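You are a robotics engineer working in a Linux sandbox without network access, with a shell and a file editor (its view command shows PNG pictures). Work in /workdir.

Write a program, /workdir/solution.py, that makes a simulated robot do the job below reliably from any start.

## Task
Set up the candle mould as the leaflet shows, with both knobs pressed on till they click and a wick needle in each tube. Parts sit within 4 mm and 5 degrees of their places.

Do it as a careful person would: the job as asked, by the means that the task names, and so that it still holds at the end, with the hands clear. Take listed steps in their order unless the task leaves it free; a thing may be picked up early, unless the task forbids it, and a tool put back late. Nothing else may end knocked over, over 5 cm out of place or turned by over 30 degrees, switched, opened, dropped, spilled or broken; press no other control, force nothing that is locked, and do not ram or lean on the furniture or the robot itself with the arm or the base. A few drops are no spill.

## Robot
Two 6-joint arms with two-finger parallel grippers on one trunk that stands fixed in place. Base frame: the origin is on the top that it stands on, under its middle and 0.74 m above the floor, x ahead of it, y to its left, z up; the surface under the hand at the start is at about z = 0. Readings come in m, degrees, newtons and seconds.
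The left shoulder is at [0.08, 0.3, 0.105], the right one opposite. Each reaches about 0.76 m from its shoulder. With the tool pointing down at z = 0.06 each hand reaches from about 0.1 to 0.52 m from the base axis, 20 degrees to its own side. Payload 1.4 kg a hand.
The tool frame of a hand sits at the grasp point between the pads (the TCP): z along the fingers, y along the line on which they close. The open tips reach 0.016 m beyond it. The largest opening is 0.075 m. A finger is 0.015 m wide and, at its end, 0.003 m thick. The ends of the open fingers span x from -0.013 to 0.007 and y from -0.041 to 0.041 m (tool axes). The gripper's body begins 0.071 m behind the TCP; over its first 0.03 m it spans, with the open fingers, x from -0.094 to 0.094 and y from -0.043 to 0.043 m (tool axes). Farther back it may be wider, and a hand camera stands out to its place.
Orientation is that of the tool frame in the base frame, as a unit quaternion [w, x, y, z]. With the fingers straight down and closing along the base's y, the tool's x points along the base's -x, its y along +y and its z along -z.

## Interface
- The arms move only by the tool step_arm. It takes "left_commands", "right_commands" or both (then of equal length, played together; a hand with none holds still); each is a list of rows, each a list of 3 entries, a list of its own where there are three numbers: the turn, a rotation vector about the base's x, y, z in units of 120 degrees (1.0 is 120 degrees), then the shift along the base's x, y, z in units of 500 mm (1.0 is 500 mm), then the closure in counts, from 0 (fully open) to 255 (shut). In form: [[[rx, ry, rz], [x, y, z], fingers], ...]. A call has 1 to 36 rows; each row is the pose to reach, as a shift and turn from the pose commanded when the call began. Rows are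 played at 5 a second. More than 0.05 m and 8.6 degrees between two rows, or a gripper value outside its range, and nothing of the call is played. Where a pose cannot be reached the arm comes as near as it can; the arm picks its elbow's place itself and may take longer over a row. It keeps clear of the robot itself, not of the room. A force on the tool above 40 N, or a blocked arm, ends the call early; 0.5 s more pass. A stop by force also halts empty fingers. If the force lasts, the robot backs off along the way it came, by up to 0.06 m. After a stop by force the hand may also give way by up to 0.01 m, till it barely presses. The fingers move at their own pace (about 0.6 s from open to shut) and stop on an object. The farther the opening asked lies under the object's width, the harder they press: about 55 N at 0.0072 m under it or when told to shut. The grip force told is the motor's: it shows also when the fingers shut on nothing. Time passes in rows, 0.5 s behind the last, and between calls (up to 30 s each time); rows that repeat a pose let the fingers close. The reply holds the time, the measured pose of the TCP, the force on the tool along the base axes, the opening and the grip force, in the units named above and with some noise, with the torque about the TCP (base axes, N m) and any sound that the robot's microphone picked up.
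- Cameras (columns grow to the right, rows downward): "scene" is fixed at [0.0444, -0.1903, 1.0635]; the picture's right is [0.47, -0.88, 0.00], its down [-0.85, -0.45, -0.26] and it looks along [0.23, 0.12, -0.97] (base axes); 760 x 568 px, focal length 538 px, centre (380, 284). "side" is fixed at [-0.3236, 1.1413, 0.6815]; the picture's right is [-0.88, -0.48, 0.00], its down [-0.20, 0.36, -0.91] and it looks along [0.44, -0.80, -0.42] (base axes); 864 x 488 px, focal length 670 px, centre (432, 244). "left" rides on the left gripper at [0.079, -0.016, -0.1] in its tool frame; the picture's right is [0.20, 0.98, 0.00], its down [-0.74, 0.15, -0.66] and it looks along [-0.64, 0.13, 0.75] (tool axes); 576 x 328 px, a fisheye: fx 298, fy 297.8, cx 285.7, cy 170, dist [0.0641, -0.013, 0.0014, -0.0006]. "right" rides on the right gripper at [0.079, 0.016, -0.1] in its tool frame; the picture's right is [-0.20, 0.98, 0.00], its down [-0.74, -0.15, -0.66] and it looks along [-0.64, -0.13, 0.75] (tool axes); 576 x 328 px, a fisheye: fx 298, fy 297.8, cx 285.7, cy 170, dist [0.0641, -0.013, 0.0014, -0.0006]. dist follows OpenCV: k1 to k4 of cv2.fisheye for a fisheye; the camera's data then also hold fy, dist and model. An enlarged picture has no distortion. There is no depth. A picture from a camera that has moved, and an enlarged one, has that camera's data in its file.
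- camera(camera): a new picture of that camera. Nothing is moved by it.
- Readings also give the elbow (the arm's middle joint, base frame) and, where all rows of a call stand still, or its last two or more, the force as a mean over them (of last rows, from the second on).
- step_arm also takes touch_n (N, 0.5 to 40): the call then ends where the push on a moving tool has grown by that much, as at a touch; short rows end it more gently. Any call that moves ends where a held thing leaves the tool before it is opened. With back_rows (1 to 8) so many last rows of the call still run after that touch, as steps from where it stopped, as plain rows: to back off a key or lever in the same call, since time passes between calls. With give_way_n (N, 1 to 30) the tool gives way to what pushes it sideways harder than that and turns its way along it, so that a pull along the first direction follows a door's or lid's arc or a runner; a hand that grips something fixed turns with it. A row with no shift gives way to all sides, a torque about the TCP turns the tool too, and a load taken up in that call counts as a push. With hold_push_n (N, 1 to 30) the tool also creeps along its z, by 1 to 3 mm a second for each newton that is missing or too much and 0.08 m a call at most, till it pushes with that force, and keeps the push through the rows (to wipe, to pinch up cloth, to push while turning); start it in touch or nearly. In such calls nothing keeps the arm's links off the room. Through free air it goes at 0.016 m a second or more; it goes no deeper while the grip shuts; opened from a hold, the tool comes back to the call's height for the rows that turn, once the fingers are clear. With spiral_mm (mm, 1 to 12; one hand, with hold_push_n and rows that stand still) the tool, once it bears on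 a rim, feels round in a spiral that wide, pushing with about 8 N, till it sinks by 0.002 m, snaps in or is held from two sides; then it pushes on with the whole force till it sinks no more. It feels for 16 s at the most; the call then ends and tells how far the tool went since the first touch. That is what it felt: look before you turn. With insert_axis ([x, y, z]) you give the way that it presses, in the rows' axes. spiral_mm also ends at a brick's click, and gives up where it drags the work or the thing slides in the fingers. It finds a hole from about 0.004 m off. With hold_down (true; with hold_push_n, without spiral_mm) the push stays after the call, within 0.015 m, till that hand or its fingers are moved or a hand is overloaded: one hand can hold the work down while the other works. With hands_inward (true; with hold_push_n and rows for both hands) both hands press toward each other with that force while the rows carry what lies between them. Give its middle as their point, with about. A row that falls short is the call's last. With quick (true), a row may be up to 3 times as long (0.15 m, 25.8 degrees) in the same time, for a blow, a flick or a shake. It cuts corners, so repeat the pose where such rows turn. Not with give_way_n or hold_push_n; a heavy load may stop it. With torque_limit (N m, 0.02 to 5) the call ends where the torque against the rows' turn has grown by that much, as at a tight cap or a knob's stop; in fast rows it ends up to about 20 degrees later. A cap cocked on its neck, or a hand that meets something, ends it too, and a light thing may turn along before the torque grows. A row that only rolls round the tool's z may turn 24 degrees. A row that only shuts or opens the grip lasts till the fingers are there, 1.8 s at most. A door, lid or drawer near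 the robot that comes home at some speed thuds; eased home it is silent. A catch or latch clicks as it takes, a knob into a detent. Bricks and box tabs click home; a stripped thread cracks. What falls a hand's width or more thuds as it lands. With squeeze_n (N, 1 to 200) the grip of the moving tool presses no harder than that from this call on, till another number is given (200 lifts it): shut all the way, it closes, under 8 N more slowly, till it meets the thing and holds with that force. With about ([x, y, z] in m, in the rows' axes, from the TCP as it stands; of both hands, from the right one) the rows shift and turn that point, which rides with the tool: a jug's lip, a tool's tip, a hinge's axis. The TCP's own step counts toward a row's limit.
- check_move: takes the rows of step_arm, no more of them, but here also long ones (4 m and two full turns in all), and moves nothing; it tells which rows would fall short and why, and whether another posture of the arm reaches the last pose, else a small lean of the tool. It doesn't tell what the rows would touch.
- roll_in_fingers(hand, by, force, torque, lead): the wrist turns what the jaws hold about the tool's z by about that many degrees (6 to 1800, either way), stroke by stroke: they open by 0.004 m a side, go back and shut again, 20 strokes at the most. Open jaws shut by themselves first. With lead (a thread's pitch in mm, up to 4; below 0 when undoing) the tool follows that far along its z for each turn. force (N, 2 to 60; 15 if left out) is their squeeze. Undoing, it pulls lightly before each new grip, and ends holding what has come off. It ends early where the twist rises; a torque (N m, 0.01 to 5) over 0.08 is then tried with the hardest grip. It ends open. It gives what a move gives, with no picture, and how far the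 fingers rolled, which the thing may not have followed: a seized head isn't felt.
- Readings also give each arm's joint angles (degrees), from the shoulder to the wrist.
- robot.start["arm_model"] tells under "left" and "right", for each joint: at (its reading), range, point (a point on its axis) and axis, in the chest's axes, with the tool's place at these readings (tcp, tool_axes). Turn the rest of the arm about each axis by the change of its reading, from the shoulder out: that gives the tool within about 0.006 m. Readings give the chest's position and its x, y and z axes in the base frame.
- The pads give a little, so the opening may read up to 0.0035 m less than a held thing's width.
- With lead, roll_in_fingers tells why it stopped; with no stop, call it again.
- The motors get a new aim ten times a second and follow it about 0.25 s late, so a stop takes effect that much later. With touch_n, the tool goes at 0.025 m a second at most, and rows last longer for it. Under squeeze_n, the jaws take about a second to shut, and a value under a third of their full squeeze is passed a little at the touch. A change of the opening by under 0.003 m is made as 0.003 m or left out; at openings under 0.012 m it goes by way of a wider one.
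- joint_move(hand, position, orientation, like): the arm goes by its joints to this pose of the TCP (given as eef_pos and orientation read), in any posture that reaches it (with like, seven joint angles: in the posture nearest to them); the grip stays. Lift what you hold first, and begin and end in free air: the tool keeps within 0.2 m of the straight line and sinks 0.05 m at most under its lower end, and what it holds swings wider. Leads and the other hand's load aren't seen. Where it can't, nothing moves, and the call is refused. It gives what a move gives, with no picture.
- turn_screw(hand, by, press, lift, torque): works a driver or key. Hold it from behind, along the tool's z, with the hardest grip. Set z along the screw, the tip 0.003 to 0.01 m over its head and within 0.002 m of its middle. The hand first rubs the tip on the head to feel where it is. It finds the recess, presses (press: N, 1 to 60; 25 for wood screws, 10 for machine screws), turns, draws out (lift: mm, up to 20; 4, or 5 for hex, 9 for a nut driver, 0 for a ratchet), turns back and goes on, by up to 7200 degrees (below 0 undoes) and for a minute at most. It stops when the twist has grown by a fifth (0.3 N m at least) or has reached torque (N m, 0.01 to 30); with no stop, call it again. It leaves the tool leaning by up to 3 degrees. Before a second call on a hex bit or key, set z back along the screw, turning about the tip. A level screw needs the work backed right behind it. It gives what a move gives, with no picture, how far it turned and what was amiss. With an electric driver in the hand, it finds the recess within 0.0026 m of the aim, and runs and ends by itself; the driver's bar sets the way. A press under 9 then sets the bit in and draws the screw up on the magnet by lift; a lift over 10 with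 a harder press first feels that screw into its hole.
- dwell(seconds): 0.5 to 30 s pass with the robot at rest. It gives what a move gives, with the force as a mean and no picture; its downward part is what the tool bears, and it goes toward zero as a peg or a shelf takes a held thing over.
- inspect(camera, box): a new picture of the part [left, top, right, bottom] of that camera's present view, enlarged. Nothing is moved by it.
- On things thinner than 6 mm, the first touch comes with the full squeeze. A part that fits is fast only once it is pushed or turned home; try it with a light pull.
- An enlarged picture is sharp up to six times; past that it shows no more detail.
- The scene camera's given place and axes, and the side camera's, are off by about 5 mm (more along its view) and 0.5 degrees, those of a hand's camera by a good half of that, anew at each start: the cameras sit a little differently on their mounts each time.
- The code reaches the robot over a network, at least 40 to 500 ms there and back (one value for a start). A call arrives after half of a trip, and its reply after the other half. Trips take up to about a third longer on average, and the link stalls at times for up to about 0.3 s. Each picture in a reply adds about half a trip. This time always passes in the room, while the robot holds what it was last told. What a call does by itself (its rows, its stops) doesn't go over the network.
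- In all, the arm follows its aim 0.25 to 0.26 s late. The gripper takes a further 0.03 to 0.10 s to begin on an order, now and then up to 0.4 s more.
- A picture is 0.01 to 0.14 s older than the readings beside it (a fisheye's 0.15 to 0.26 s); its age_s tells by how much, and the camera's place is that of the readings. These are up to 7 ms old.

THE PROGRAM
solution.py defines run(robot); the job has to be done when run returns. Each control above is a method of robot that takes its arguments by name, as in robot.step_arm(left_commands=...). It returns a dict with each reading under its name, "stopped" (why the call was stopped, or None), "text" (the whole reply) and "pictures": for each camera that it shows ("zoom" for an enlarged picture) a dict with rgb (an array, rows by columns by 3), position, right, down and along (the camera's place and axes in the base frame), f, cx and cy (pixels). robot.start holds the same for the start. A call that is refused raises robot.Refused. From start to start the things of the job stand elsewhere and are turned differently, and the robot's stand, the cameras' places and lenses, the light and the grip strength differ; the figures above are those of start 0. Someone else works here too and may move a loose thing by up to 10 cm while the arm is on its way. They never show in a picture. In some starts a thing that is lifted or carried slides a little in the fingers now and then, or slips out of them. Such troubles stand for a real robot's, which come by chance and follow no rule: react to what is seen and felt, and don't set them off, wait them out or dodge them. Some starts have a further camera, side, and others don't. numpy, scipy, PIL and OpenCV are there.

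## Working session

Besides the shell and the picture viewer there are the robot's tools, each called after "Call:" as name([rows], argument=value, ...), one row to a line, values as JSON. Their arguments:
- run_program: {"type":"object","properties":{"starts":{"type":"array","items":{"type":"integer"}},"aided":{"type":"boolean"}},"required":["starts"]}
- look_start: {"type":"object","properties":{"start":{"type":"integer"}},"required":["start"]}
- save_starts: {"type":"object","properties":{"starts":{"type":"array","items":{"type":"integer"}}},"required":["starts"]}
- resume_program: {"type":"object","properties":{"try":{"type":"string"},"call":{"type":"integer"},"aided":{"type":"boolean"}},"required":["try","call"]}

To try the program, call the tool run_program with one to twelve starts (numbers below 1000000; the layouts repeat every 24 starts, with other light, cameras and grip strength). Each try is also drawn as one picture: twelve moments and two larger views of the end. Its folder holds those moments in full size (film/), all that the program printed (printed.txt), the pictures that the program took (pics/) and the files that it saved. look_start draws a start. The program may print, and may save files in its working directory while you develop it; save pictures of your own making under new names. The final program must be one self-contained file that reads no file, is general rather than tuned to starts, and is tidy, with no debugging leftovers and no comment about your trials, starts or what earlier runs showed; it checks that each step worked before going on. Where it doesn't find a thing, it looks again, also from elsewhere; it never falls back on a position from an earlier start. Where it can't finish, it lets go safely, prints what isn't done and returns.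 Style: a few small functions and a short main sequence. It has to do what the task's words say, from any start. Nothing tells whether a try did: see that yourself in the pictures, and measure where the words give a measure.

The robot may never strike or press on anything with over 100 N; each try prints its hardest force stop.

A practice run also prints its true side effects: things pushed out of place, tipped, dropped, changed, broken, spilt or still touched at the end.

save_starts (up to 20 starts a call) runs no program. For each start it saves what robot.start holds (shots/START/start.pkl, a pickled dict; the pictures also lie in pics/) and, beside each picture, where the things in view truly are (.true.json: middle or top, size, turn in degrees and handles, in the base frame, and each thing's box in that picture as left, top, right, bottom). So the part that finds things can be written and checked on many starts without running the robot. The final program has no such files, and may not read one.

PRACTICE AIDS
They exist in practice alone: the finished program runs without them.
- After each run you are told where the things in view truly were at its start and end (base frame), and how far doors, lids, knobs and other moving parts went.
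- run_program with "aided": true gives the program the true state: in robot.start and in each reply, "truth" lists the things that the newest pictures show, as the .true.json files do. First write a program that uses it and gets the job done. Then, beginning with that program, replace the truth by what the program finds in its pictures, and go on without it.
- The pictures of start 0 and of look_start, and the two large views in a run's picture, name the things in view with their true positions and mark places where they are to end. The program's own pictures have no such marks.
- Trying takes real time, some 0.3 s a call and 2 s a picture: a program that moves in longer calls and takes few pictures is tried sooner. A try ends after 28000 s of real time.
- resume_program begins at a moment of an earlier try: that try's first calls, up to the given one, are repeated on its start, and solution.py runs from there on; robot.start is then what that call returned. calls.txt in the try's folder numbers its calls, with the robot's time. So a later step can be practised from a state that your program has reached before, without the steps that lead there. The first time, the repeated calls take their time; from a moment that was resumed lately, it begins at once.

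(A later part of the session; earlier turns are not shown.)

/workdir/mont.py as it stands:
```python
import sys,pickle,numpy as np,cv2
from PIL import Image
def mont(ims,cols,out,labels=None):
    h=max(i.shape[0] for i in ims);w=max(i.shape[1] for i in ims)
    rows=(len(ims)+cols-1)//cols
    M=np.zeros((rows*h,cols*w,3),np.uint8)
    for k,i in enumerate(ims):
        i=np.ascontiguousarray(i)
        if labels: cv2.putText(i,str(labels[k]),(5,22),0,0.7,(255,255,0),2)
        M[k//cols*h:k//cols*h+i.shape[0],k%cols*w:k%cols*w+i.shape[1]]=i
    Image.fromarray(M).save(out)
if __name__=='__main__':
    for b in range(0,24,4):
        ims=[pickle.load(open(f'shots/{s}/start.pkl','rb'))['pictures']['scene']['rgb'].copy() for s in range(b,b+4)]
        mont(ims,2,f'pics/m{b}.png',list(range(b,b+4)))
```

```bash
cd /workdir && cat src/e_arm.py src/f_world.py src/g_plan.py
```

```text
# ---------------------------------------------------------------- moving an arm

# how far an arm may differ from its readings: for each joint its zero, its sag under the hand, its backlash and
# its play from move to move (degrees); then the poses of the arm's foot and of the hand's camera (mm, radians)
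ARM_ERRORS = np.array([[0.3, 0.5, 0.5, 2.5, 1.2, 3], [0, 0.1, 0.1, 0.3, 0.3, 0.3], [0.12, 0.05, 0.05, 0.12, 0.12, 0.12],
                       [0.08, 0.05, 0.05, 0.07, 0.07, 0.07], [14, 10, 3, 0.006, 0.022, 0.012],
                       [3, 3, 3, 0.0045, 0.0045, 0.0045]])
FRICTION = np.array([0.19, 0.27, 0.33, 0.3, 0.26, 0.25])
WIDEST = 75


class Trouble(Exception):
    """A step did not work."""


class Arm:
    """One arm. Postures are joint readings; poses are where the links truly are, as far as that is known."""

    def __init__(self, robot, name, belief):
        self.robot, self.name, self.side, self.belief = robot, name, SIDES[name], belief
        self.block = belief.block(ARM_ERRORS.size)
        self.joints, self.drag, self.opening = np.zeros(6), np.zeros(6), WIDEST
        self.read(robot.start)
        self.aim = self.joints

    def read(self, reply):
        place, (w, *xyz) = reply[self.name + '_eef_pos'], reply[self.name + '_orientation']
        joints = joints_for(self.side, pose(1000 * np.array(place), Rotation.from_quat([*xyz, w]).as_matrix()))[0]
        self.belief.forget(np.arange(18, 24) + self.block.start, np.exp(-abs(joints - self.joints) / 3))
        self.joints, self.gap, self.reply = joints, 1000 * reply[self.name + '_finger_gap'], reply

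    def errors(self, states=None):
        values = (self.belief.mean if states is None else states)[..., self.block]
        return np.moveaxis(values.reshape(*values.shape[:-1], 6, 6) * ARM_ERRORS, -2, 0)

    def bend(self, joints, errors):
        """By how much the joints truly stand beyond these readings."""
        frames = links(self.side, joints)
        weight = apply(frames[6], [-30, 0, -105])
        lever = np.stack([np.cross(frame[..., :3, axis], frame[..., :3, 3] - weight)[..., 2]
                          for frame, axis in zip(frames, JOINT_AXES)], -1) * joint_signs(self.side)
        load = np.tanh(lever / 5) + self.drag * np.eye(6)[0]
        return errors[0] + errors[1] * lever / 100 + errors[2] * load + errors[3]

    def foot(self, errors):
        return twisted(np.eye(4), errors[4], shoulder(self.side))

    def links(self, joints, states=None):
        errors = self.errors(states)
        return links(self.side, joints + self.bend(joints, errors), self.foot(errors))

    def solve(self, tool):
        """The postures that truly give these poses, and how many degrees they keep from any limit."""
        errors = self.errors()
        true, margin = joints_for(self.side, inverse(self.foot(errors)) @ tool)
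        joints = true - self.bend(true - errors[0], errors)
        return joints, np.minimum(margin, joint_margin(joints))

    def tool(self, states=None):
        return self.links(self.joints, states)[6]

    def things(self):
        return arm_things(self.side, self.links(self.joints), self.gap)

    def picture(self, box=(75, 0, 500, 270)):
        """A view from the hand's camera, and the function that gives that camera's true pose."""
        self.read(self.robot.dwell(seconds=0.5))
        view = View(self.robot.inspect(camera=self.name, box=list(box))['pictures']['zoom'])
        mount = inverse(links(self.side, self.joints)[6]) @ view.frame
        return view, lambda states: self.tool(states) @ twisted(mount, self.errors(states)[5], mount[:3, 3])

    def command(self, aims, **options):
        """Sends these postures as the motors' aims, and tells whether they were played to the end."""
        for first in range(0, len(aims), 24):
            rows = np.clip(aims[first:first + 24], *JOINT_RANGE)
            twists = twist_between(links(self.side, self.aim)[6], links(self.side, rows)[6])
            fingers = int(round(255 * (1 - self.opening / WIDEST)))
            self.read(self.robot.step_arm(**options, **{self.name + '_commands': [
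                [(twist[3:] / np.radians(120)).tolist(), (twist[:3] / 500).tolist(), fingers] for twist in twists]}))
            self.aim = self.joints if self.reply['stopped'] else rows[-1]
            if self.reply['stopped']:
                return False
        return True

    def follow(self, path, **options):
        """Goes through these postures, with the aims set ahead by what friction will hold back."""
        lead, aims = np.clip(self.aim - self.joints - FRICTION * self.drag, -1, 1), []
        for before, joints in zip([self.joints, *path], path):
            self.drag = np.clip(self.drag + np.sign(joints - before) * (abs(joints - before) / 0.07) ** 2, -1, 1)
            aims.append(joints + lead + FRICTION * self.drag)
        return self.command(np.array(aims), **options)

    def glide(self, goal, step=12, **options):
        """Moves the tool in a straight line, so many mm a row."""
        start = self.tool()
        twist = twist_between(start, goal)
        count = int(max(length(twist[:3]) / step, np.degrees(length(twist[3:])) / 3)) + 1
        path, margin = self.solve(twisted(start, np.outer(np.arange(1, count + 1) / count, twist), start[:3, 3]))
        if margin.min() < -4:
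            raise Trouble('a pose is out of reach')
        return self.follow(path, **options)

    def miss(self, goal, points):
        """How far these points, which ride with the tool, are from where the goal would have them."""
        return length(apply(self.tool(), points) - apply(goal, points)).max()

    def settle(self, goal, points, within, tries=6):
        """Corrects the tool's pose in free air till the points are so near to their places."""
        for _ in range(tries):
            if self.miss(goal, points) < within or not self.glide(goal):
                break

    def set_fingers(self, opening):
        self.opening = np.clip(opening, 0, WIDEST)
        self.command(np.array([self.aim] * 2))


# ---------------------------------------------------------------- keeping track of the parts

KIT = ['plate'] + 2 * ['thick tube'] + 2 * ['knob'] + 2 * ['slim tube'] + 2 * ['red needle'] + 2 * ['blue needle']
NESTS = {'slim tube': SLIM_NESTS, 'blue needle': NEEDLE_NESTS}


class Part:
    """A loose thing. Its pose is uncertain, or unknown; while it is held, it is kept in the tool's axes."""

    def __init__(self, name, belief):
        self.name, self.model, self.belief = name, Thing(name, np.eye(4)), belief
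        self.block, self.slot, self.hand, self.known = belief.block(6), None, None, False

    def expect(self, frame, place, degrees, hand=None):
        """Starts anew from this pose, which may be off by so many mm and degrees."""
        self.belief.forget(self.block)
        self.known, self.hand, self.rest, self.room = True, hand, frame, freedom(place, degrees)
        self.pivot = apply(frame, GRIPS[self.name].spots[0])

    def own_frame(self, states=None):
        mix = (self.belief.mean if states is None else states)[..., self.block]
        return twisted(self.rest, mix @ self.room, self.pivot)

    def frame(self, states=None):
        return self.hand.tool(states) @ self.own_frame(states) if self.hand else self.own_frame(states)

    def thing(self):
        return self.model.at(self.frame())


class World:
    """The arms, the fixed things and the parts. Poses are reckoned from where the fixtures were first seen."""

    def __init__(self, robot):
        self.robot, self.belief = robot, Belief()
        self.arms = [Arm(robot, name, self.belief) for name in SIDES]
        self.parts = [Part(name, self.belief) for name in KIT]
        self.scene_block = self.belief.block(6)
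        self.origin, self.fixtures, self.leaflet, self.stand = None, [], [], stand_things()

    def things(self, *without):
        """All known things but the given parts and arms."""
        return (self.fixtures + self.leaflet + self.stand
                + [part.thing() for part in self.parts if part.known and part not in without]
                + [thing for arm in self.arms if arm not in without for thing in arm.things()])

    def scene_picture(self, box=None):
        """A view from the scene camera, and the function that gives that camera's true pose."""
        if box is None:
            rows, columns = (size // 2 for size in self.robot.start['pictures']['scene']['rgb'].shape[:2])
            tiles = [[self.robot.inspect(camera='scene', box=[x, y, x + columns, y + rows])['pictures']['zoom']
                      for x in (0, columns)] for y in (0, rows)]
            view = View(dict(tiles[0][0], rgb=np.vstack([np.hstack([tile['rgb'] for tile in row]) for row in tiles])))
        else:
            view = View(self.robot.inspect(camera='scene', box=box)['pictures']['zoom'])
        given = view.frame
        return view, lambda states: twisted(given, states[..., self.scene_block] @ freedom(7, 0.4), given[:3, 3])

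    def scene_close_up(self, points):
        whole = View(self.robot.start['pictures']['scene'])
        pixels = whole.project(points)
        half = min((np.ptp(pixels, axis=0) / whole.size).max() / 2 + 0.04, 0.5) * whole.size
        middle = np.clip((pixels.min(0) + pixels.max(0)) / 2, half, whole.size - half)
        return self.scene_picture(np.r_[middle - half, middle + half].astype(int).tolist())

    def see_fixtures(self, view, cameras, trials=2000):
        return self.belief.observe(view, cameras, lambda states: self.origin, SHAPES['fixtures'],
                                   lambda: self.things()[len(FIXTURES):], 0.45, trials=trials)

    def see_fingers(self, arm, view, cameras):
        hand = hand_shape(arm.side) + finger_shape(arm.gap, UNKNOWN, FINGER[:3])
        return self.belief.observe(view, cameras, arm.tool, finger_shape(arm.gap, STEEL, FINGER[2:]),
                                   lambda: [Thing('hand', arm.tool(), hand)], 0.4, freedom(0.8, 0.3))

    def see_part(self, part, view, cameras):
        return self.belief.observe(view, cameras, part.frame, part.model.shape, lambda: self.things(part))

    def look(self, arm, part):
        """Finds the hand's and the part's poses with the hand's camera, and tells whether the part was there."""
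        picture = arm.picture()
        self.see_fixtures(*picture)
        return self.see_part(part, *picture)

    def find_fixtures(self, view):
        found, sure = Search(view, self.things()).find('fixtures', [])
        if sure > 0.45:
            self.origin = shift(*found.frame[:2, 3]) @ pose((0, 0, 0), found.frame[:3, :3])
            self.fixtures = [Thing(name, self.origin) for name in FIXTURES]

    def survey(self, view, cameras):
        """Looks over a view: drops the parts that have left their places, and seeks all that is not known."""
        if not self.fixtures:
            self.find_fixtures(view)
        if not self.fixtures:
            return
        self.see_fixtures(view, cameras)
        loose = [part for part in self.parts if part.slot is None and not part.hand]
        search = Search(view, self.things(*loose))
        if not self.leaflet:
            found, sure = search.find('leaflet', [])
            if sure > 0.35:
                self.leaflet = [found]
                search.add(found)
        for part in loose:
            if part.known and search.in_sight(part.thing())[2] > 0.7:
                part.known = search.check(part.thing(), freedom(2, 2))[1] > 0.3
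            if part.known:
                search.add(part.thing())
        for part in loose:
            if not part.known:
                self.seek(part, search, cameras)

    def seek(self, part, search, cameras):
        nests = [Thing(part.name, self.origin @ shift(*spot, TUBE_FOOT)) for spot in NESTS.get(part.name, [])]
        options = [search.check(thing, freedom([1.5, 1.5, 0], [2, 2, 0])) for thing in nests
                   if all(length(thing.middle - other.middle) > 10 for other in search.known)]
        found, sure = max(options, key=lambda option: option[1], default=(None, 0))
        if sure < 0.4:
            found, sure = search.find(part.name, [thing for thing in search.known if thing.name in SHAPES])
        if sure > (0.4 if nests else 0.5):
            part.expect(found.frame, [3, 3, 2], 7 if 'needle' in part.name else 3)
            self.see_part(part, search.view, cameras)
            search.add(part.thing())


# ---------------------------------------------------------------- choosing how to hold a part

class Grips:
    """The ways to hold a kind of part: poses of the tool in its axes, each with a cost.

    The fingers close across the width at one of the spots, lean by up to tilt degrees from the part's axis
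    (best by under lean), and reach by one of the depths beyond the spot.
    """

    def __init__(self, name, width, spots, tilt, lean, depths):
        self.width, self.spots = width, np.array(spots, float)
        ways = [(spot, angle, depth) for spot in self.spots for angle in range(-tilt, tilt + 1, 10) for depth in depths]
        across = turn(2, 90 if name == 'plate' else 0)
        tools = np.array([pose(spot) @ across @ turn(1, angle) @ turn(0, 180) @ shift(2, 0, depth - 16)
                          for spot, angle, depth in ways])
        costs = np.array([(length(spot - self.spots[0]) / 70) ** 2 + min(angle ** 2 / lean ** 2, 4) + 3 / depth
                          for spot, angle, depth in ways])
        clear = clearance([Thing(name, np.eye(4))], tools, hand_balls(0, width + 8), table=-1e3) > 2.3
        self.tools, self.costs = tools[clear], costs[clear]
        self.spins = turn(2, np.arange(0, 360, 180 if name == 'plate' else 15))


TUBE_SPOTS = [(0, 0, z) for z in (102, 109, 80, 55)]
PLATE_SPOTS = [(0, y, 7) for y in (0, -22, 22, -45, 45, -68, 68, -90, 90)]
GRIPS = {'plate': Grips('plate', 48, PLATE_SPOTS, 60, 45, (1.5, 4, 8)),
         'knob': Grips('knob', 25.8, [(0, 0, 21)], 180, 35, (5, 8, 12)),
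         'thick tube': Grips('thick tube', 31, TUBE_SPOTS, 130, 80, (8, 12)),
         'slim tube': Grips('slim tube', 24, TUBE_SPOTS, 130, 80, (8, 12)),
         'red needle': Grips('red needle', 14.8, [(0, 0, 101)], 110, 80, (2.5, 5, 8)),
         'blue needle': Grips('blue needle', 14.8, [(0, 0, 101)], 110, 80, (2.5, 5, 8))}
LIFT, DEAR, TOO_DEAR = 55, 7, 25


def shortfall(value, wanted, scale):
    return (np.maximum(wanted - value, 0) / scale) ** 2


class Holds:
    """For each arm and each wanted grip, the cheapest pose in which it holds the thing and can rise so far."""

    def __init__(self, arms, thing, rise, things, wanted=True):
        grips, self.arms, self.thing, self.rise = GRIPS[thing.name], arms, thing, rise
        frame = thing.frame if thing.name == 'plate' else along(thing.axis, thing.frame[:3, 3])
        tools = frame @ grips.spins @ grips.tools[:, None]
        costs = np.full((len(arms), *tools.shape[:2]), np.inf)
        level = (abs(tools[..., 2, 1]) < 0.55) & (tools[..., 2, 2] < 0.1)
        for arm, cost, fit in zip(arms, costs, np.broadcast_to(np.asarray(wanted)[..., None] & level, costs.shape)):
            joints, margin = arm.solve(shift(z=np.linspace(0, rise, 4))[:, None] @ tools[fit])
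            margin, room = margin.min(0), np.full(fit.sum(), -np.inf)
            room[margin > 2] = arm_clearance(arm.links(joints[:, margin > 2]), things,
                                             hand_balls(arm.side, grips.width + 10), 12, -4).min(0)
            cost[fit] = shortfall(room, 10, 3) + shortfall(margin, 12, 5) + (tools[fit][:, 2, 1] / 0.3) ** 2
        self.costs, self.tools = costs.min(-1), tools[np.arange(len(tools)), costs.argmin(-1)]
        self.usable = self.costs < TOO_DEAR


class Move:
    """The cheapest way to take a thing in one of the first holds and to set it down in one of the second."""

    def __init__(self, take, put):
        grips = GRIPS[take.thing.name]
        costs = grips.costs + take.costs + put.costs
        best = np.unravel_index(costs.argmin(), costs.shape)
        self.cost, self.arm, self.grip, self.rise = costs[best], take.arms[best[0]], grips.tools[best[1]], put.rise
        self.start, self.take, self.goal = take.thing.frame, take.tools[best], put.tools[best] @ inverse(self.grip)


def free_spots(name, things, count=40):
    """The thing at places on the table that have room all round them."""
    random = np.random.default_rng(0)
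    stances = [on_table(name, stance) for stance in LOOKS[name][1][:2 if name == 'knob' else 1]]
    places = random.uniform([150, -330, 0], [430, 330, 360], (30 * count, 3))
    spots = [stances[k % len(stances)] for k in range(len(places))]
    frames = shift(*places.T[:2]) @ turn(2, places[:, 2]) @ np.array([spot.frame for spot in spots])
    room = clearance(things, frames, stances[0].balls(), 60, -1e3)
    return [stances[0].at(frames[k]) for k in np.argsort(-np.minimum(room, 45), kind='stable')[:count] if room[k] > 15]


def detour(take, put, things):
    """The first of two moves that bring a thing to its goal by way of the table, with the cost of both."""
    options = []
    for spot in free_spots(take.thing.name, things):
        between = Holds(take.arms, spot, LIFT, things, take.usable | put.usable)
        options.append(Move(take, between))
        options[-1].cost += Move(between, put).cost
        if options[-1].cost < take.costs.min() + put.costs.min() + 5:
            break
    return min(options, key=lambda move: move.cost, default=None)
```

```bash
cd /workdir && cat src/h_job.py hooks.py; cat dev.py truth.py
```

```text
# ---------------------------------------------------------------- handling the parts

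# the leaflet's steps: the kind of part, its place on the base, and the height from which it slides into that place
STEPS = ([('plate', shift(0, 0, POST_TOP), PEG_TOP - POST_TOP)]
         + [('knob', shift(0, y, PLATE_TOP), PEG_TOP - PLATE_TOP) for y in (PEG_Y, -PEG_Y)]
         + [(name, shift(0, sign * y, TUBE_FOOT), PLATE_TOP - TUBE_FOOT)
            for name, y in (('thick tube', THICK_Y), ('slim tube', SLIM_Y)) for sign in (1, -1)]
         + [(name, shift(0, sign * y, TUBE_FOOT + 33), 85)
            for name, y in (('red needle', THICK_Y), ('blue needle', SLIM_Y)) for sign in (1, -1)])


def load_of(world, arm):
    return next((part for part in world.parts if part.hand is arm), None)


def steps_up(arm, joints, things, balls):
    """Postures that raise the tool straight up from these joints, as long as it needs and gains room by that."""
    path, margin = arm.solve(shift(z=np.arange(0, 61, 12)) @ arm.links(joints)[6])
    room = arm_clearance(arm.links(path), things, balls, 40)
    useful = (margin[1:] > 3) & (room[1:] > room[:-1] - 1) & (room[:-1] < 35)
    return np.vstack([joints, path[1:1 + np.cumprod(useful).sum()]])


def travel(world, arm, posture):
    """Takes the arm, with its load, through free air to that posture."""
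    load, balls = load_of(world, arm), hand_balls(arm.side, max(arm.gap, arm.opening))
    if load:
        own = load.model.balls()
        balls = np.vstack([balls, np.c_[apply(load.own_frame(), own[:, :3]), own[:, 3]]])
    things = world.things(arm, load)
    out, back = (steps_up(arm, joints, things, balls) for joints in (arm.joints, posture))
    for room in (25, 12):
        path = route(arm, out[-1], back[-1], things, balls, room)
        if path is not None:
            if not arm.follow(np.vstack([out, path, back[::-1]])):
                raise Trouble('the arm was stopped on its way')
            return
    raise Trouble('there is no free way')


def travel_to(world, arm, tool):
    posture, margin = arm.solve(tool)
    if margin < 0:
        raise Trouble('a pose is out of reach')
    travel(world, arm, posture)


def park(world, arms, posture=PARK):
    for arm in arms:
        if abs(arm.joints - posture).max() > 3:
            travel(world, arm, posture)


def viewpoints(world, arm, targets, count):
    """Unlike postures, well clear of everything, in which the hand's camera sees one of the targets."""
    postures = np.random.default_rng(0).uniform([-75, -35, 35, -50, 30, -100], [75, 75, 150, 80, 150, 100], (30000, 6))
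    tools = arm.links(postures)[6]
    sights = targets[:, None] - apply(tools, [79, 16 * arm.side, -100])
    aimed = (unit(sights) * (tools[:, :3, :3] @ unit(np.array([-0.45, -0.1 * arm.side, 0.9])))).sum(-1) > 0.9
    postures = postures[(aimed & (length(sights) < 340)).any(0) & (tools[:, 2, 3] > 170) & (tools[:, 2, 2] < -0.3)][:400]
    postures = postures[arm_clearance(arm.links(postures), world.things(arm), hand_balls(arm.side, WIDEST), 50) > 45]
    chosen = [CARRY]
    while len(postures) and len(chosen) <= count:
        apart = length(postures[:, None] - chosen).min(1)
        chosen.append(postures[apart.argmax() if chosen[1:] else apart.argmin()])
    return chosen[1:]


def calibrate(world, arm):
    """Learns how the arm differs from its readings, by looking at the fixtures and at its own fingers."""
    looks = 0
    for posture in viewpoints(world, arm, np.array([thing.middle for thing in world.fixtures[:3]]), 10):
        travel(world, arm, posture)
        picture = arm.picture()
        world.see_fingers(arm, *picture)
        looks += world.see_fixtures(*picture, 2000 if looks else 8000)
        if looks == 4:
            return park(world, [arm])
    raise Trouble(f'the {arm.name} hand could not be located')


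def best_opening(world, arm, part, tool, spare):
    """The opening, of those that leave so much to spare round the part, that keeps the most room on both sides."""
    width, frames = GRIPS[part.name].width, shift(z=np.arange(0, LIFT, 10)) @ tool
    return width + max(spare, key=lambda more: min(more / 2, clearance(
        world.things(arm, part), frames, hand_balls(arm.side, width + more), 15, -1e3).min()))


def take(world, part, move):
    """Comes over the part, looks where it truly lies, grips it and lifts it."""
    arm, relative = move.arm, inverse(move.start) @ move.take
    arm.set_fingers(best_opening(world, arm, part, move.take, (8, 11, 14, 18, 24)))
    travel_to(world, arm, shift(z=LIFT) @ move.take)
    part.expect(part.frame(), [3, 3, 1], 3)
    for height in (LIFT, 22):
        arm.glide(shift(z=height) @ part.frame() @ relative)
        if not world.look(arm, part):
            arm.glide(shift(z=LIFT) @ move.take)
            part.known = False
            raise Trouble(f'the {part.name} is not where it was')
    tool = part.frame() @ relative
    arm.settle(shift(z=22) @ tool, np.zeros((1, 3)), 0.8)
    arm.glide(shift(z=3) @ tool, 6)
    arm.settle(tool, np.zeros((1, 3)), 0.8, 3)
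    arm.set_fingers(0)
    if not -4.5 < arm.gap - GRIPS[part.name].width < 1.5:
        raise Trouble(f'the fingers missed the {part.name}')
    part.expect(inverse(move.grip), [2, 0.7, 2], [1.5, 3, 1.5], arm)
    arm.glide(shift(z=LIFT) @ tool)


def check_load(world, part):
    """Looks how the part lies in the fingers."""
    arm = part.hand
    picture = arm.picture()
    world.see_fixtures(*picture)
    for scale in (1, 3.5):
        part.expect(part.own_frame(), [2 * scale, 0.7, 2 * scale], [1.5, 3 * scale, 1.5], arm)
        if world.see_part(part, *picture):
            return
    raise Trouble(f'the {part.name} is not seen in the hand')


def line_up(world, part, goal, within):
    """Brings the held part to a pose in free air, looking again after each correction."""
    arm, ends = part.hand, np.array([[0, PEG_Y, 0], [0, -PEG_Y, 0]] if part.name == 'plate' else [0 * Z, 30 * Z])
    for attempt in range(6):
        tool, points = goal @ inverse(part.own_frame()), apply(part.own_frame(), ends)
        if attempt and arm.miss(tool, points) < within:
            return
        arm.settle(tool, points, 0.7 * within)
        check_load(world, part)


def put(world, part, move, entry):
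    """Carries the held part over its goal, lines it up, lowers it there and lets go."""
    arm, goal = part.hand, move.goal
    check_load(world, part)
    travel_to(world, arm, shift(z=move.rise) @ goal @ inverse(part.own_frame()))
    check_load(world, part)
    line_up(world, part, shift(z=entry + 3) @ goal, 0.8 if part.name in ('plate', 'knob') else 1.5)
    tool = goal @ inverse(part.own_frame())
    arm.glide(shift(z=entry - 6) @ tool, 3)
    arm.glide(tool, 5)
    if part.name == 'knob':
        for _ in range(4):
            arm.command(arm.solve(shift(z=-2) @ arm.links(arm.aim)[6])[0][None])
        arm.command(arm.joints[None])
    arm.set_fingers(best_opening(world, arm, part, tool, (8, 11, 14)))
    part.expect(goal, [1, 1, 3], 1.5)
    arm.glide(shift(z=min(move.rise, LIFT)) @ tool)
    world.look(arm, part)


def plan(world, part, goal, rise):
    things = world.things(part, *world.arms)
    take_holds = Holds(world.arms, part.thing(), LIFT, things)
    put_holds = Holds(world.arms, part.model.at(goal), rise, things)
    move = Move(take_holds, put_holds)
    if move.cost > take_holds.costs.min() + put_holds.costs.min() + DEAR:
        other = detour(take_holds, put_holds, things)
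        if other and other.cost + 2 < move.cost:
            return other
    return move


def install(world, name, place, entry):
    goal = world.origin @ place
    while True:
        parts = [part for part in world.parts if part.name == name and part.known and part.slot is None]
        if not parts:
            raise Trouble(f'no {name} was found')
        part, move = min(((part, plan(world, part, goal, entry + 14)) for part in parts), key=lambda pair: pair[1].cost)
        if move.cost > 2 * TOO_DEAR:
            raise Trouble(f'there is no way to hold the {name}')
        park(world, [arm for arm in world.arms if arm is not move.arm])
        take(world, part, move)
        direct = length(move.goal[:3, 3] - goal[:3, 3]) < 1
        put(world, part, move, entry if direct else 10)
        if direct:
            part.slot = goal
            return


def run(robot):
    world = World(robot)
    for arm in world.arms:
        arm.follow(np.vstack([steps_between(arm.side, arm.joints, CARRY), steps_between(arm.side, CARRY, PARK)]))
    world.survey(*world.scene_picture())
    if not all(part.known for part in world.parts):
        park(world, world.arms, CARRY)
        world.survey(*world.scene_picture())
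        park(world, world.arms)
    for arm in world.arms:
        calibrate(world, arm)
    for step in STEPS:
        install(world, *step)
    park(world, world.arms)


# ======================= development hooks
import time as _time, traceback as _tb, os as _os
from PIL import Image as _Image
np.set_printoptions(precision=1, suppress=True, linewidth=220)
_S = dict(n=0, truth={}, world=None, t0=_time.time(), depth=0, last=None)
_KIND = {'rack plate': 'plate', 'black knob': 'knob', 'thick mould tube': 'thick tube', 'slim mould tube': 'slim tube', 'red wick needle': 'red needle', 'blue wick needle': 'blue needle'}
_LOG = open('log.txt', 'w')
def _log(*a): print('  ' * _S['depth'] + ' '.join(str(x) for x in a), file=_LOG, flush=True)
class _Robot:
    def __init__(s, r): s.r = r; s.start = r.start; s.Refused = r.Refused; s.calls = 0
    def __getattr__(s, k):
        def f(**kw):
            o = getattr(s.r, k)(**kw); s.calls += 1
            if o.get('truth'): _S['last'] = o['truth']
            extra = [l for l in o['text'].split('\n') if any(w in l for w in ('reach', 'sound', 'heard', 'click', 'thud', 'spiral', 'push'))]
            if o.get('stopped') or extra: _log('!! call', s.calls, k, o.get('stopped'), extra)
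            return o
        return f
def _true_err(part):
    T = _S['last']
    if not T or 'shift' not in _S: return ''
    m = apply(_S['shift'], part.thing().middle); c = [t for t in T if _KIND.get(t['name']) == part.name]
    if not c: return ''
    t = min(c, key=lambda t: length(np.array(t['centre']) * 1000 - m))
    return 'err %s true %s yaw %s tilt %s' % (m - np.array(t['centre']) * 1000, apply(inverse(_S['shift'] @ _S['world'].origin), np.array(t['centre']) * 1000), t['yaw'], t['tilt'])
def _say(a):
    if isinstance(a, Part): return a.name + str(apply(inverse(_S['world'].origin), a.thing().middle).round()) if a.known else a.name
    if isinstance(a, Arm): return a.name
    if isinstance(a, Move): return 'move(%s cost %.1f lean %.0f at %s)' % (a.arm.name, a.cost, np.degrees(np.arctan2(-a.grip[:2, 2].sum(), -a.grip[2, 2])), a.grip[:3, 3])
    if isinstance(a, (str, int, float)): return str(a)
    return ''
def _trace(name, owner=None):
    f = getattr(owner, name) if owner else globals()[name]
    def g(*a, **k):
        _log('>', name, *[_say(x) for x in a], 'call', _S['robot'].calls, 't%.0f' % (_time.time() - _S['t0'])); _S['depth'] += 1
        try:
            r = f(*a, **k)
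            if isinstance(r, Move): _log('=', _say(r))
            return r
        except Trouble as e: _log('TROUBLE', e); raise
        finally: _S['depth'] -= 1
    setattr(owner, name, g) if owner else globals().__setitem__(name, g)
for _n in TRACE if 'TRACE' in globals() else ('calibrate', 'take', 'put', 'plan', 'detour', 'install', 'line_up', 'park', 'recover', 'press', 'clear_the_way', 'look_round', 'set_down', 'slide_in', 'in_place'):
    if _n in globals(): _trace(_n)
_trace('survey', World)
_Fit = Fit
class Fit(_Fit):
    def __init__(s, *a, **k): _Fit.__init__(s, *a, **k); _S['fit'] = s
def _draw(view, fit):
    im = view.__dict__.setdefault('_im', view.rgb.copy())
    if '_n' not in view.__dict__: _S['n'] += 1; view._n = _S['n']
    if hasattr(fit, 'found') and len(fit.found) == len(fit.edges.points):
        for p, ok in zip(fit.edges.view.project(fit.edges.points), fit.found):
            cv2.circle(im, tuple(np.round(p * 16).astype(int).tolist()), 13, (0, 255, 0) if ok else (255, 0, 255), -1, cv2.LINE_AA, 4)
    _Image.fromarray(im).save('v%03d.jpg' % view._n, quality=88)
    return view._n
def _seen(name):
    f = getattr(World, name)
    def g(w, *a, **k):
        view = next(x for x in a if isinstance(x, View)); part = a[0] if isinstance(a[0], Part) else None
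        before = [x.tool() for x in w.arms]; p0 = part.frame() if part else None
        r = f(w, *a, **k); fit = _S['fit']; n = _draw(view, fit)
        d = max((twist_between(b, x.tool()) for b, x in zip(before, w.arms)), key=length)
        if part: d = twist_between(p0 @ pose(part.model.middle), part.frame() @ pose(part.model.middle))
        _log('v%d' % n, name[4:], part.name if part else '', 'ok' if r else 'FAIL', 'q%.2f' % fit.quality, 'len%.0f' % fit.seen, 'moved', d[:3], np.degrees(d[3:]), _true_err(part) if part else '')
        return r
    setattr(World, name, g)
for _n in ('see_fixtures', 'see_part', 'see_fingers'): _seen(_n)
_ff = World.find_fixtures
def _find_fixtures(w, view):
    _ff(w, view); _S['world'] = w; T = _S['robot'].start.get('truth')
    if T and w.fixtures:
        sl = np.mean([t['centre'] for t in _S['last'] if t['name'].startswith('slim')], 0) * 1000
        _S['shift'] = shift(sl[0] + 21, sl[1] - 260, 0) @ inverse(w.origin)
World.find_fixtures = _find_fixtures
_glide = Arm.glide
def _g(a, goal, *x, **k):
    s = twist_between(a.tool(), goal); r = _glide(a, goal, *x, **k); d = twist_between(goal, a.tool())
    _log('glide', s[:3], 'off', d[:3], np.degrees(d[3:]), 'F', np.array(a.reply[a.name + '_force']), 'gap %.1f' % a.gap, 'call', _S['robot'].calls); return r
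Arm.glide = _g
_cmd = Arm.command
def _c(a, aims, **k):
    r = _cmd(a, aims, **k)
    if len(aims) <= 2 and not _tb.extract_stack()[-2].name == 'follow':
        _log('cmd', _tb.extract_stack()[-2].name, 'lag', (links(a.side, a.joints)[6] - links(a.side, a.aim)[6])[:3, 3], 'z %.1f' % a.tool()[2, 3], 'F', np.array(a.reply[a.name + '_force']), 'gap %.1f' % a.gap, 'call', _S['robot'].calls)
    return r
Arm.command = _c
_run = run
def run(robot):
    _S['robot'] = _Robot(robot)
    try: _run(_S['robot'])
    except Exception: _log(_tb.format_exc()); print(_tb.format_exc()[-400:])
    _log('end t%.0f' % (_time.time() - _S['t0']))
import glob,pickle,sys,time,json
import numpy as np,cv2
from PIL import Image
from mont import mont
np.set_printoptions(precision=2,suppress=True,linewidth=200)
def load(g,upto='z'):
    for f in sorted(glob.glob('/workdir/src/[a-%s]_*.py'%upto)): exec(compile(open(f).read(),f,'exec'),g)
def draw(view,edges=None,found=None,scale=1,img=None):
    im=cv2.resize(view.rgb,None,fx=scale,fy=scale,interpolation=cv2.INTER_CUBIC) if img is None else img
    if edges is not None:
        for k,p in enumerate(view.project(edges.points)):
            c=(0,255,0) if found is None or found[k] else (255,0,255)
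            cv2.circle(im,tuple(np.round(((p+0.5)*scale-0.5)*16).astype(int).tolist()),14,c,-1,cv2.LINE_AA,4)
    return im
KIND={'rack plate':'plate','black knob':'knob','thick mould tube':'thick tube','slim mould tube':'slim tube','red wick needle':'red needle','blue wick needle':'blue needle'}
def true_things(g,T):
    out=[]
    for t in T:
        if t['name'] not in KIND: continue
        n=KIND[t['name']];c=np.array(t['centre'])*1000
        F=g['turn'](2,t['yaw']+90) if n=='plate' else g['turn'](2,t['yaw'])@g['turn'](0,t['tilt'])
        out.append(g['Thing'](n,g['shift'](*c)@F@g['shift'](0,0,-t['size'][2]*500)))
    return out
def true_fix(g,T):
    sl=np.mean([t['centre'] for t in T if t['name'].startswith('slim')],0)*1000;R=g['shift'](sl[0]+21,sl[1]-260,0);Th=g['Thing'];sh=g['shift']
    return [Th(n,R) for n in g['FIXTURES']]
def survey_data(s):
    return pickle.load(open(glob.glob('/workdir/runs/00[89]_start%d/exp4.pkl'%s)[0],'rb'))
def stitched(P):
    T=P['tiles'];return dict(T[0],rgb=np.vstack([np.hstack([T[0]['rgb'],T[1]['rgb']]),np.hstack([T[2]['rgb'],T[3]['rgb']])]))
def true_world(g,s):
    from truth import truth
    T=truth(s);W=true_fix(g,T)+true_things(g,T)
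    for t in T:
        if 'leaflet' in t['name']: W.append(g['Thing']('leaflet',g['shift'](t['centre'][0]*1000,t['centre'][1]*1000)@g['turn'](2,t['yaw']+90)))
    return W
import json,glob,numpy as np
def truth(s):
    T=[]
    for f in sorted(glob.glob(f'shots/{s}/pics/*.true.json')):
        for t in json.load(open(f))['things']:
            if not any(u['name']==t['name'] and u['centre']==t['centre'] for u in T): T.append(t)
    return sorted(T,key=lambda t:t['name'])
if __name__=='__main__':
  for s in range(24):
    T=truth(s)
    o=f'{s}: '
    for t in T:
        n=t['name'].split()[0][:3]
        c=t['centre']
        o+=f"{n}({c[0]*1000:.0f},{c[1]*1000:.0f},{c[2]*1000:.0f} y{t['yaw']:.0f} t{t['tilt']}) "
    print(o)
```

```bash
cd /workdir && tail -60 runs/011_start1/log.txt | cut -c1-200; ls runs/011_start1 | tail -5; python truth.py | cut -c1-420 | head -24
```

```text
      glide [2.  1.4 1.6] off [0.9 0.6 3.3] [-0.1 -0.5  0.1] F [-0.5 -1.7 -1.3] gap 24.4 call 121
      v22 fixtures  ok q0.75 len1814 moved [-0.1 -0.2 -0. ] [-0.  0. -0.] 
      v22 part knob ok q0.96 len138 moved [-0.2  0.2 -0.1] [ 0.1  0.  -0. ] err [0.8 0.5 0.2] true [  0. 108. 120.] yaw -85.0 tilt 0
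      glide [-0.7 -0.5 -3.2] off [-0.7  3.  -0.3] [0.5 0.2 0.3] F [0.  0.  0.8] gap 24.4 call 124
      glide [ 0.7 -3.   0.3] off [-1.4 -1.7 -3.1] [-0.4  0.2 -0.2] F [-0.7 -1.4 -0.6] gap 24.4 call 125
      glide [1.4 1.7 3.1] off [1.6 0.1 3.2] [ 0.1 -0.2  0.2] F [-0.5 -2.6 -0.7] gap 24.4 call 126
      glide [-1.6 -0.1 -3.2] off [ 0.6 -0.4 -1.2] [ 0.3 -0.2 -0. ] F [0.3 1.5 0. ] gap 24.4 call 127
      glide [-0.6  0.4  1.2] off [-0.4 -1.   2.7] [-0.1  0.2 -0. ] F [1.1 0.3 0.3] gap 24.4 call 128
      glide [ 0.4  1.  -2.7] off [ 2.4 -0.1  1. ] [ 0.3 -0.4 -0.3] F [1.4 1.9 0.9] gap 24.4 call 129
      v23 fixtures  ok q0.74 len1789 moved [-0.2 -0.1 -0.2] [-0.  0.  0.] 
      v23 part knob ok q0.96 len138 moved [ 0.1 -0.1  0. ] [-0.1 -0.   0. ] err [0.1 0.3 0.1] true [  1. 108. 117.] yaw -86.0 tilt 0
      glide [-1.  -0.3 -0. ] off [-1.8 -1.5 -1. ] [-0.4  0.4  0.1] F [ 0.3  0.8 -0.2] gap 24.4 call 132
      glide [1.8 1.5 1. ] off [2.4 3.1 3. ] [ 0.7 -0.6  0.1] F [-1.  -1.2 -0.9] gap 24.4 call 133
      glide [-2.4 -3.1 -3. ] off [-1.  -1.1  0.4] [-0.4  0.3  0.1] F [ 0.5  1.6 -0.2] gap 24.4 call 134
      glide [ 1.   1.1 -0.4] off [-0.9 -0.3 -3.2] [-0.1 -0.  -0. ] F [1.5 2.2 0.9] gap 24.4 call 135
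      glide [0.9 0.3 3.2] off [0.1 0.2 0.4] [-0.   0.2  0.3] F [-1.6 -1.5 -1.1] gap 24.4 call 136
      v24 fixtures  ok q0.75 len1791 moved [-0.3 -0.1  0. ] [-0.  0.  0.] 
      v24 part knob ok q0.96 len138 moved [-0.1  0.1  0.1] [ 0.  -0.1 -0. ] err [ 0.8  0.2 -0.4] true [ -1. 108. 118.] yaw -85.0 tilt 0
    glide [ 0.2 -0.2 -9.6] off [ 1.5 -0.1 -1.6] [ 0.  -0.3 -0.1] F [1.4 2.1 0.9] gap 24.4 call 139
    glide [-1.5  0.1 -5.4] off [0.7 0.3 2.4] [ 0.5 -0.5 -0.1] F [ 0.7 -0.3  2.3] gap 24.4 call 140
    cmd put lag [ 1.7 -0.4  2.8] z 115.8 F [1.4 1.4 2.2] gap 24.4 call 141
    cmd put lag [ 2.  -0.4  4.5] z 115.5 F [1.3 0.4 3.6] gap 24.4 call 142
    cmd put lag [ 2.1 -0.6  6.6] z 115.8 F [1.1 1.5 3.8] gap 24.4 call 143
    cmd put lag [ 1.9 -0.2  8.3] z 115.5 F [1.3 0.5 4.1] gap 24.4 call 144
    cmd put lag [ 0.6 -0.5  0.2] z 115.8 F [-0.2 -0.5 -0.2] gap 24.4 call 145
    cmd set_fingers lag [ 0.5 -0.3  0.3] z 115.9 F [-0.4  0.2  0.8] gap 39.4 call 146
    glide [-1.1 -0.2 24.6] off [-1.1 -0.7  1.2] [-0.2 -0.   0.1] F [-0.5 -1.5 -1.1] gap 39.4 call 147
    v25 fixtures  ok q0.74 len1806 moved [ 0.4 -0.6 -0.1] [-0.1 -0.  -0.1] 
    v25 part knob ok q0.94 len204 moved [0.5 0.3 2.7] [-0.   0.2  0. ] err [-0.5  0.3 -0.3] true [  1. 108. 104.] yaw -85.0 tilt 0
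> install  knob  13 call 149 t100
  > plan  knob[  52. -140.   15.]  27 call 149 t100
    = move(right cost 0.5 lean 10 at [ 3.4  0.  28.5])
  > park   call 149 t101
  > take  knob[  52. -140.   15.] move(right cost 0.5 lean 10 at [ 3.4  0.  28.5]) call 149 t101
    cmd set_fingers lag [ 0.4 -0.4  1.8] z 141.0 F [-0.8 -0.7 -0.7] gap 49.3 call 150
    glide [ 0.  -1.6  0.7] off [-1.2 -0.8 -0.5] [-0.2  0.1 -0.1] F [-1.6 -0.1 -0.6] gap 49.3 call 152
    v26 fixtures  ok q0.55 len789 moved [-0.3  0.9 -0.2] [0.1 0.1 0.1] 
    v26 part knob FAIL q0.47 len43 moved [0. 0. 0.] [0. 0. 0.] err [-0.8 -0.4  0. ] true [  53. -140.   15.] yaw -151.0 tilt 0
    glide [ 1.5 -0.4  1. ] off [ 0.1  0.6 -0.9] [0.3 0.1 0.4] F [1. 0. 0.] gap 49.3 call 155
    TROUBLE the knob is not where it was
  TROUBLE the knob is not where it was
Traceback (most recent call last):
  File "solution.py", line 1426, in run
    try: _run(_S['robot'])
         ~~~~^^^^^^^^^^^^^
  File "solution.py", line 1332, in run
    install(world, *step)
    ~~~~~~~^^^^^^^^^^^^^^
  File "solution.py", line 1372, in g
    r = f(*a, **k)
  File "solution.py", line 1312, in install
    take(world, part, move)
    ~~~~^^^^^^^^^^^^^^^^^^^
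  File "solution.py", line 1372, in g
    r = f(*a, **k)
  File "solution.py", line 1235, in take
    raise Trouble(f'the {part.name} is not where it was')
<run_path>.Trouble: the knob is not where it was

end t103
v022.jpg
v023.jpg
v024.jpg
v025.jpg
v026.jpg
0: bla(235,196,15 y159 t0) bla(113,110,15 y-138 t0) blu(346,-130,62 y-90 t3) blu(346,-194,62 y-90 t3) can(562,1,133 y-82 t0) rac(247,-36,13 y-76 t3) red(192,-257,11 y68 t80) red(252,-268,11 y-160 t80) sli(308,392,67 y-90 t0) sli(308,328,67 y-90 t0) thi(392,475,15 y-58 t90) thi(396,104,16 y-176 t90) 
1: bla(420,-89,15 y-10 t0) bla(382,-240,15 y-151 t0) blu(346,-330,62 y-90 t3) blu(346,-394,62 y-90 t3) can(588,-234,133 y-80 t0) rac(149,-117,6 y120 t0) red(183,-427,11 y-107 t80) red(291,-531,11 y80 t80) sli(308,192,67 y-90 t0) sli(308,128,67 y-90 t0) thi(216,194,16 y-18 t90) thi(279,75,15 y-98 t90) 
2: bla(421,-15,15 y-132 t0) bla(420,41,15 y-102 t0) blu(346,-130,62 y-90 t3) blu(346,-194,62 y-90 t3) can(599,8,133 y-101 t0) rac(184,64,13 y123 t17) red(90,-104,11 y-108 t80) red(368,-273,11 y-130 t80) sli(308,392,67 y-90 t0) sli(308,328,67 y-90 t0) thi(314,469,16 y108 t90) thi(471,166,15 y70 t90) 
3: bla(147,164,15 y153 t0) bla(463,-38,15 y3 t0) blu(346,-130,62 y-90 t3) blu(346,-194,62 y-90 t3) can(633,134,133 y-90 t0) rac(228,100,18 y-90 t0) red(299,-59,11 y-110 t80) red(520,-204,11 y-116 t80) sli(308,392,67 y-90 t0) sli(308,328,67 y-90 t0) thi(335,262,16 y90 t90) thi(458,200,16 y-175 t90) 
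4: bla(107,-30,15 y136 t0) bla(214,-26,15 y125 t0) blu(346,-130,62 y-90 t3) blu(346,-194,62 y-90 t3) can(610,229,133 y-102 t0) rac(405,146,12 y-79 t7) red(243,-272,11 y164 t80) red(152,33,11 y-98 t80) sli(308,392,67 y-90 t0) sli(308,328,67 y-90 t0) thi(228,441,16 y-9 t90) thi(149,181,16 y-155 t90) 
5: bla(394,179,15 y126 t0) bla(167,-56,15 y101 t0) blu(346,-130,62 y-90 t3) blu(346,-194,62 y-90 t3) can(618,87,133 y-87 t0) rac(175,156,13 y94 t12) red(274,-301,11 y102 t80) red(426,-13,11 y-166 t80) sli(308,392,67 y-90 t0) sli(308,328,67 y-90 t0) thi(270,137,25 y-28 t74) thi(404,275,15 y-82 t90) 
6: bla(241,-300,15 y-112 t0) bla(254,-388,15 y-34 t0) blu(346,-430,62 y-90 t3) blu(346,-494,62 y-90 t3) can(639,-214,133 y-91 t0) rac(129,-112,6 y8 t0) red(467,-264,11 y41 t80) red(178,-503,11 y-79 t80) sli(308,92,67 y-90 t0) sli(308,28,67 y-90 t0) thi(522,33,16 y125 t90) thi(428,-128,16 y73 t90) 
7: bla(425,-281,15 y-16 t0) bla(145,-196,15 y165 t0) blu(346,-130,62 y-90 t3) blu(346,-194,62 y-90 t3) can(633,48,133 y-90 t0) rac(176,83,14 y107 t20) red(462,-55,11 y45 t80) red(520,4,11 y-177 t80) sli(308,392,67 y-90 t0) sli(308,328,67 y-90 t0) thi(231,443,16 y-170 t90) thi(435,82,15 y140 t90) 
8: bla(276,181,15 y-94 t0) bla(434,63,15 y-77 t0) blu(346,-30,62 y-90 t3) blu(346,-94,62 y-90 t3) rac(175,363,6 y77 t0) red(453,233,11 y-28 t80) red(239,41,11 y71 t80) sli(308,492,67 y-90 t0) sli(308,428,67 y-90 t0) thi(294,565,16 y-89 t90) thi(419,354,15 y-26 t90) 
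9: bla(522,-407,15 y155 t0) bla(134,-172,15 y5 t0) blu(346,-330,62 y-90 t3) blu(346,-394,62 y-90 t3) rac(169,-6,6 y-116 t0) red(413,-211,15 y71 t87) red(231,-363,11 y-100 t80) sli(308,192,67 y-90 t0) sli(308,128,67 y-90 t0) thi(383,67,16 y101 t90) thi(470,193,15 y140 t90) 
10: bla(143,75,15 y-148 t0) bla(332,-218,15 y-33 t0) blu(346,-30,62 y-90 t3) blu(346,-94,62 y-90 t3) can(622,124,133 y-104 t0) rac(262,109,15 y-89 t4) red(79,146,11 y115 t80) red(531,118,45 y53 t139) sli(308,492,67 y-90 t0) sli(308,428,67 y-90 t0) thi(243,563,16 y18 t90) thi(486,207,16 y-176 t90) 
11: bla(428,127,15 y-104 t0) bla(245,55,15 y159 t0) blu(346,-30,62 y-90 t3) blu(346,-94,62 y-90 t3) rac(183,480,6 y117 t0) red(208,-211,11 y-60 t80) red(200,-9,11 y-73 t80) sli(308,492,67 y-90 t0) sli(308,428,67 y-90 t0) thi(475,412,15 y-11 t90) thi(471,62,16 y86 t90) 
12: bla(187,279,15 y45 t0) bla(431,45,15 y107 t0) blu(346,-80,62 y-90 t3) blu(346,-144,62 y-90 t3) can(610,238,133 y-80 t0) rac(226,120,18 y91 t0) red(164,-98,11 y-23 t80) red(572,-90,11 y33 t80) sli(308,442,67 y-90 t0) sli(308,378,67 y-90 t0) thi(250,449,15 y-26 t90) thi(380,321,15 y-81 t90) 
13: bla(156,7,15 y74 t0) bla(157,-150,15 y-68 t0) blu(296,-80,62 y-90 t3) blu(296,-144,62 y-90 t3) can(577,164,133 y-89 t0) rac(415,139,6 y90 t0) red(246,-237,11 y-119 t80) red(496,-174,11 y146 t80) sli(258,442,67 y-90 t0) sli(258,378,67 y-90 t0) thi(223,321,15 y91 t90) thi(178,453,16 y-165 t90) 
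14: bla(497,-121,15 y-70 t0) bla(448,144,15 y-79 t0) blu(346,-130,62 y-90 t3) blu(346,-194,62 y-90 t3) can(630,152,133 y-83 t0) rac(154,35,6 y-70 t0) red(492,-189,11 y57 t80) red(259,-167,11 y-22 t80) sli(308,392,67 y-90 t0) sli(308,328,67 y-90 t0) thi(469,461,15 y-41 t90) thi(271,537,16 y-85 t90) 
15: bla(475,-281,15 y-71 t0) bla(229,-119,15 y140 t0) blu(346,-180,62 y-90 t3) blu(346,-244,62 y-90 t3) can(613,81,133 y-102 t0) rac(152,230,6 y93 t0) red(598,-274,11 y-96 t80) red(228,-268,11 y24 t80) sli(308,342,67 y-90 t0) sli(308,278,67 y-90 t0) thi(454,436,16 y-140 t90) thi(310,410,16 y-102 t90) 
16: bla(271,-197,15 y-63 t0) bla(529,-65,15 y51 t0) blu(346,-130,62 y-90 t3) blu(346,-194,62 y-90 t3) can(614,194,133 y-83 t0) rac(174,-31,6 y103 t0) red(374,190,20 y31 t95) red(386,41,19 y71 t95) sli(308,392,67 y-90 t0) sli(308,328,67 y-90 t0) thi(215,304,16 y118 t90) thi(462,341,15 y-147 t90) 
17: bla(512,-100,15 y30 t0) bla(133,145,15 y-62 t0) blu(346,-80,62 y-90 t3) blu(346,-144,62 y-90 t3) can(588,171,133 y-100 t0) rac(134,-65,6 y-95 t0) red(273,-19,15 y-54 t87) red(432,-248,11 y103 t80) sli(308,442,67 y-90 t0) sli(308,378,67 y-90 t0) thi(498,458,16 y19 t90) thi(275,112,15 y1 t90) 
18: bla(199,-125,15 y-168 t0) bla(424,83,15 y-148 t0) blu(346,-130,62 y-90 t3) blu(346,-194,62 y-90 t3) can(628,83,133 y-98 t0) rac(154,157,6 y89 t0) red(65,-102,11 y-95 t80) red(335,-49,19 y-43 t95) sli(308,392,67 y-90 t0) sli(308,328,67 y-90 t0) thi(436,460,16 y-139 t90) thi(415,319,59 y8 t0) 
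19: bla(473,-48,15 y170 t0) bla(318,-189,15 y-122 t0) blu(346,-30,62 y-90 t3) blu(346,-94,62 y-90 t3) can(635,248,133 y-96 t0) rac(228,200,18 y-90 t0) red(441,119,11 y128 t80) red(255,-32,11 y-145 t80) sli(308,492,67 y-90 t0) sli(308,428,67 y-90 t0) thi(205,366,16 y-56 t90) thi(311,570,15 y-61 t90) 
20: bla(247,-157,15 y3 t0) bla(523,-91,15 y-160 t0) blu(346,-130,62 y-90 t3) blu(346,-194,62 y-90 t3) can(625,183,133 y-83 t0) rac(435,62,6 y92 t0) red(168,91,11 y-6 t80) red(236,-291,11 y174 t80) sli(308,392,67 y-90 t0) sli(308,328,67 y-90 t0) thi(438,342,16 y175 t90) thi(218,232,16 y-12 t90) 
21: bla(612,-9,15 y-140 t0) bla(416,122,15 y-115 t0) blu(346,-30,62 y-90 t3) blu(346,-94,62 y-90 t3) can(612,270,133 y-93 t0) rac(204,148,18 y-74 t0) red(380,-188,11 y-92 t80) red(129,-15,11 y96 t80) sli(308,492,67 y-90 t0) sli(308,428,67 y-90 t0) thi(447,375,15 y168 t90) thi(405,358,15 y162 t90) 
22: bla(410,61,15 y-48 t0) bla(288,4,15 y150 t0) blu(346,-30,62 y-90 t3) blu(346,-94,62 y-90 t3) rac(422,226,6 y86 t0) red(245,-214,11 y-167 t80) red(551,-184,11 y115 t80) sli(308,492,67 y-90 t0) sli(308,428,67 y-90 t0) thi(228,357,16 y82 t90) thi(331,560,16 y-108 t90) 
23: bla(202,197,15 y-109 t0) bla(146,76,15 y-101 t0) blu(346,70,62 y-90 t3) blu(346,6,62 y-90 t3) rac(418,315,11 y-75 t6) red(178,-63,11 y-45 t80) red(488,-86,11 y-31 t80) sli(308,592,67 y-90 t0) sli(308,528,67 y-90 t0) thi(442,539,16 y35 t90) thi(137,397,16 y24 t90) 
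```

View /workdir/start0/pics/000_scene.png

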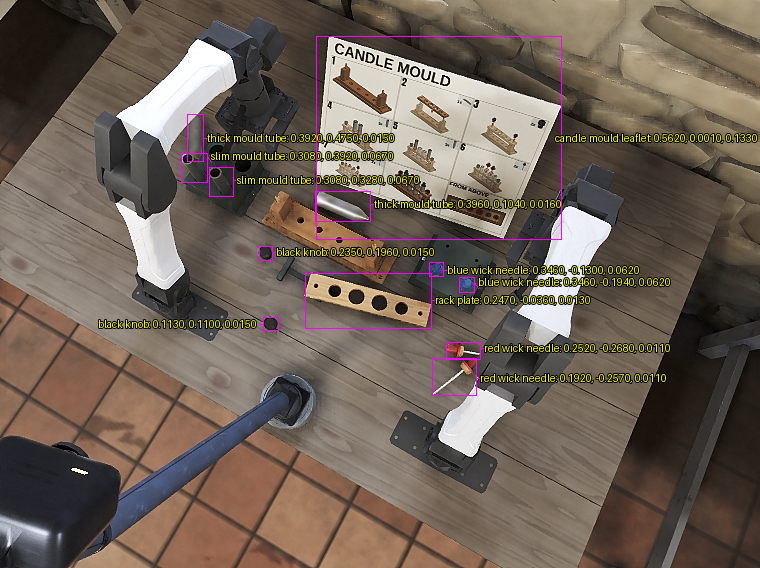

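View /workdir/runs/011_start1/v026.jpg

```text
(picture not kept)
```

```bash
cd /workdir && cat exp6.py | tail -50; ls runs/011_start1/pics | tail -4; ls runs/013*
```

```text
import pickle
def run(robot):
    w=World(robot);out=[]
    for a in w.arms:
        q=np.array([-30,5,88,62,80,10.])
        a.follow(np.vstack([steps_between(a.side,a.joints,CARRY),steps_between(a.side,CARRY,q)]));L=[]
        for d in list(np.r_[0:1.3:.12,1.2:-1.3:-.12,-1.2:0:.12])+[0,0,0,.6,.6,.6,-.6,-.6,-.6,1,1,-1,-1]:
            a.command((q+d)[None]);L.append(np.r_[d,a.joints-q,a.reply[a.name+'_force']])
        out.append(np.array(L))
    pickle.dump(out,open('exp6.pkl','wb'))
174_zoom.json
174_zoom.png
179_zoom.json
179_zoom.png
runs/013_start1:
calls.txt
exp6.pkl
film
film.png
pics
printed.txt
solution.py

runs/013_start3:
calls.txt
exp6.pkl
film
film.png
pics
printed.txt
solution.py
```

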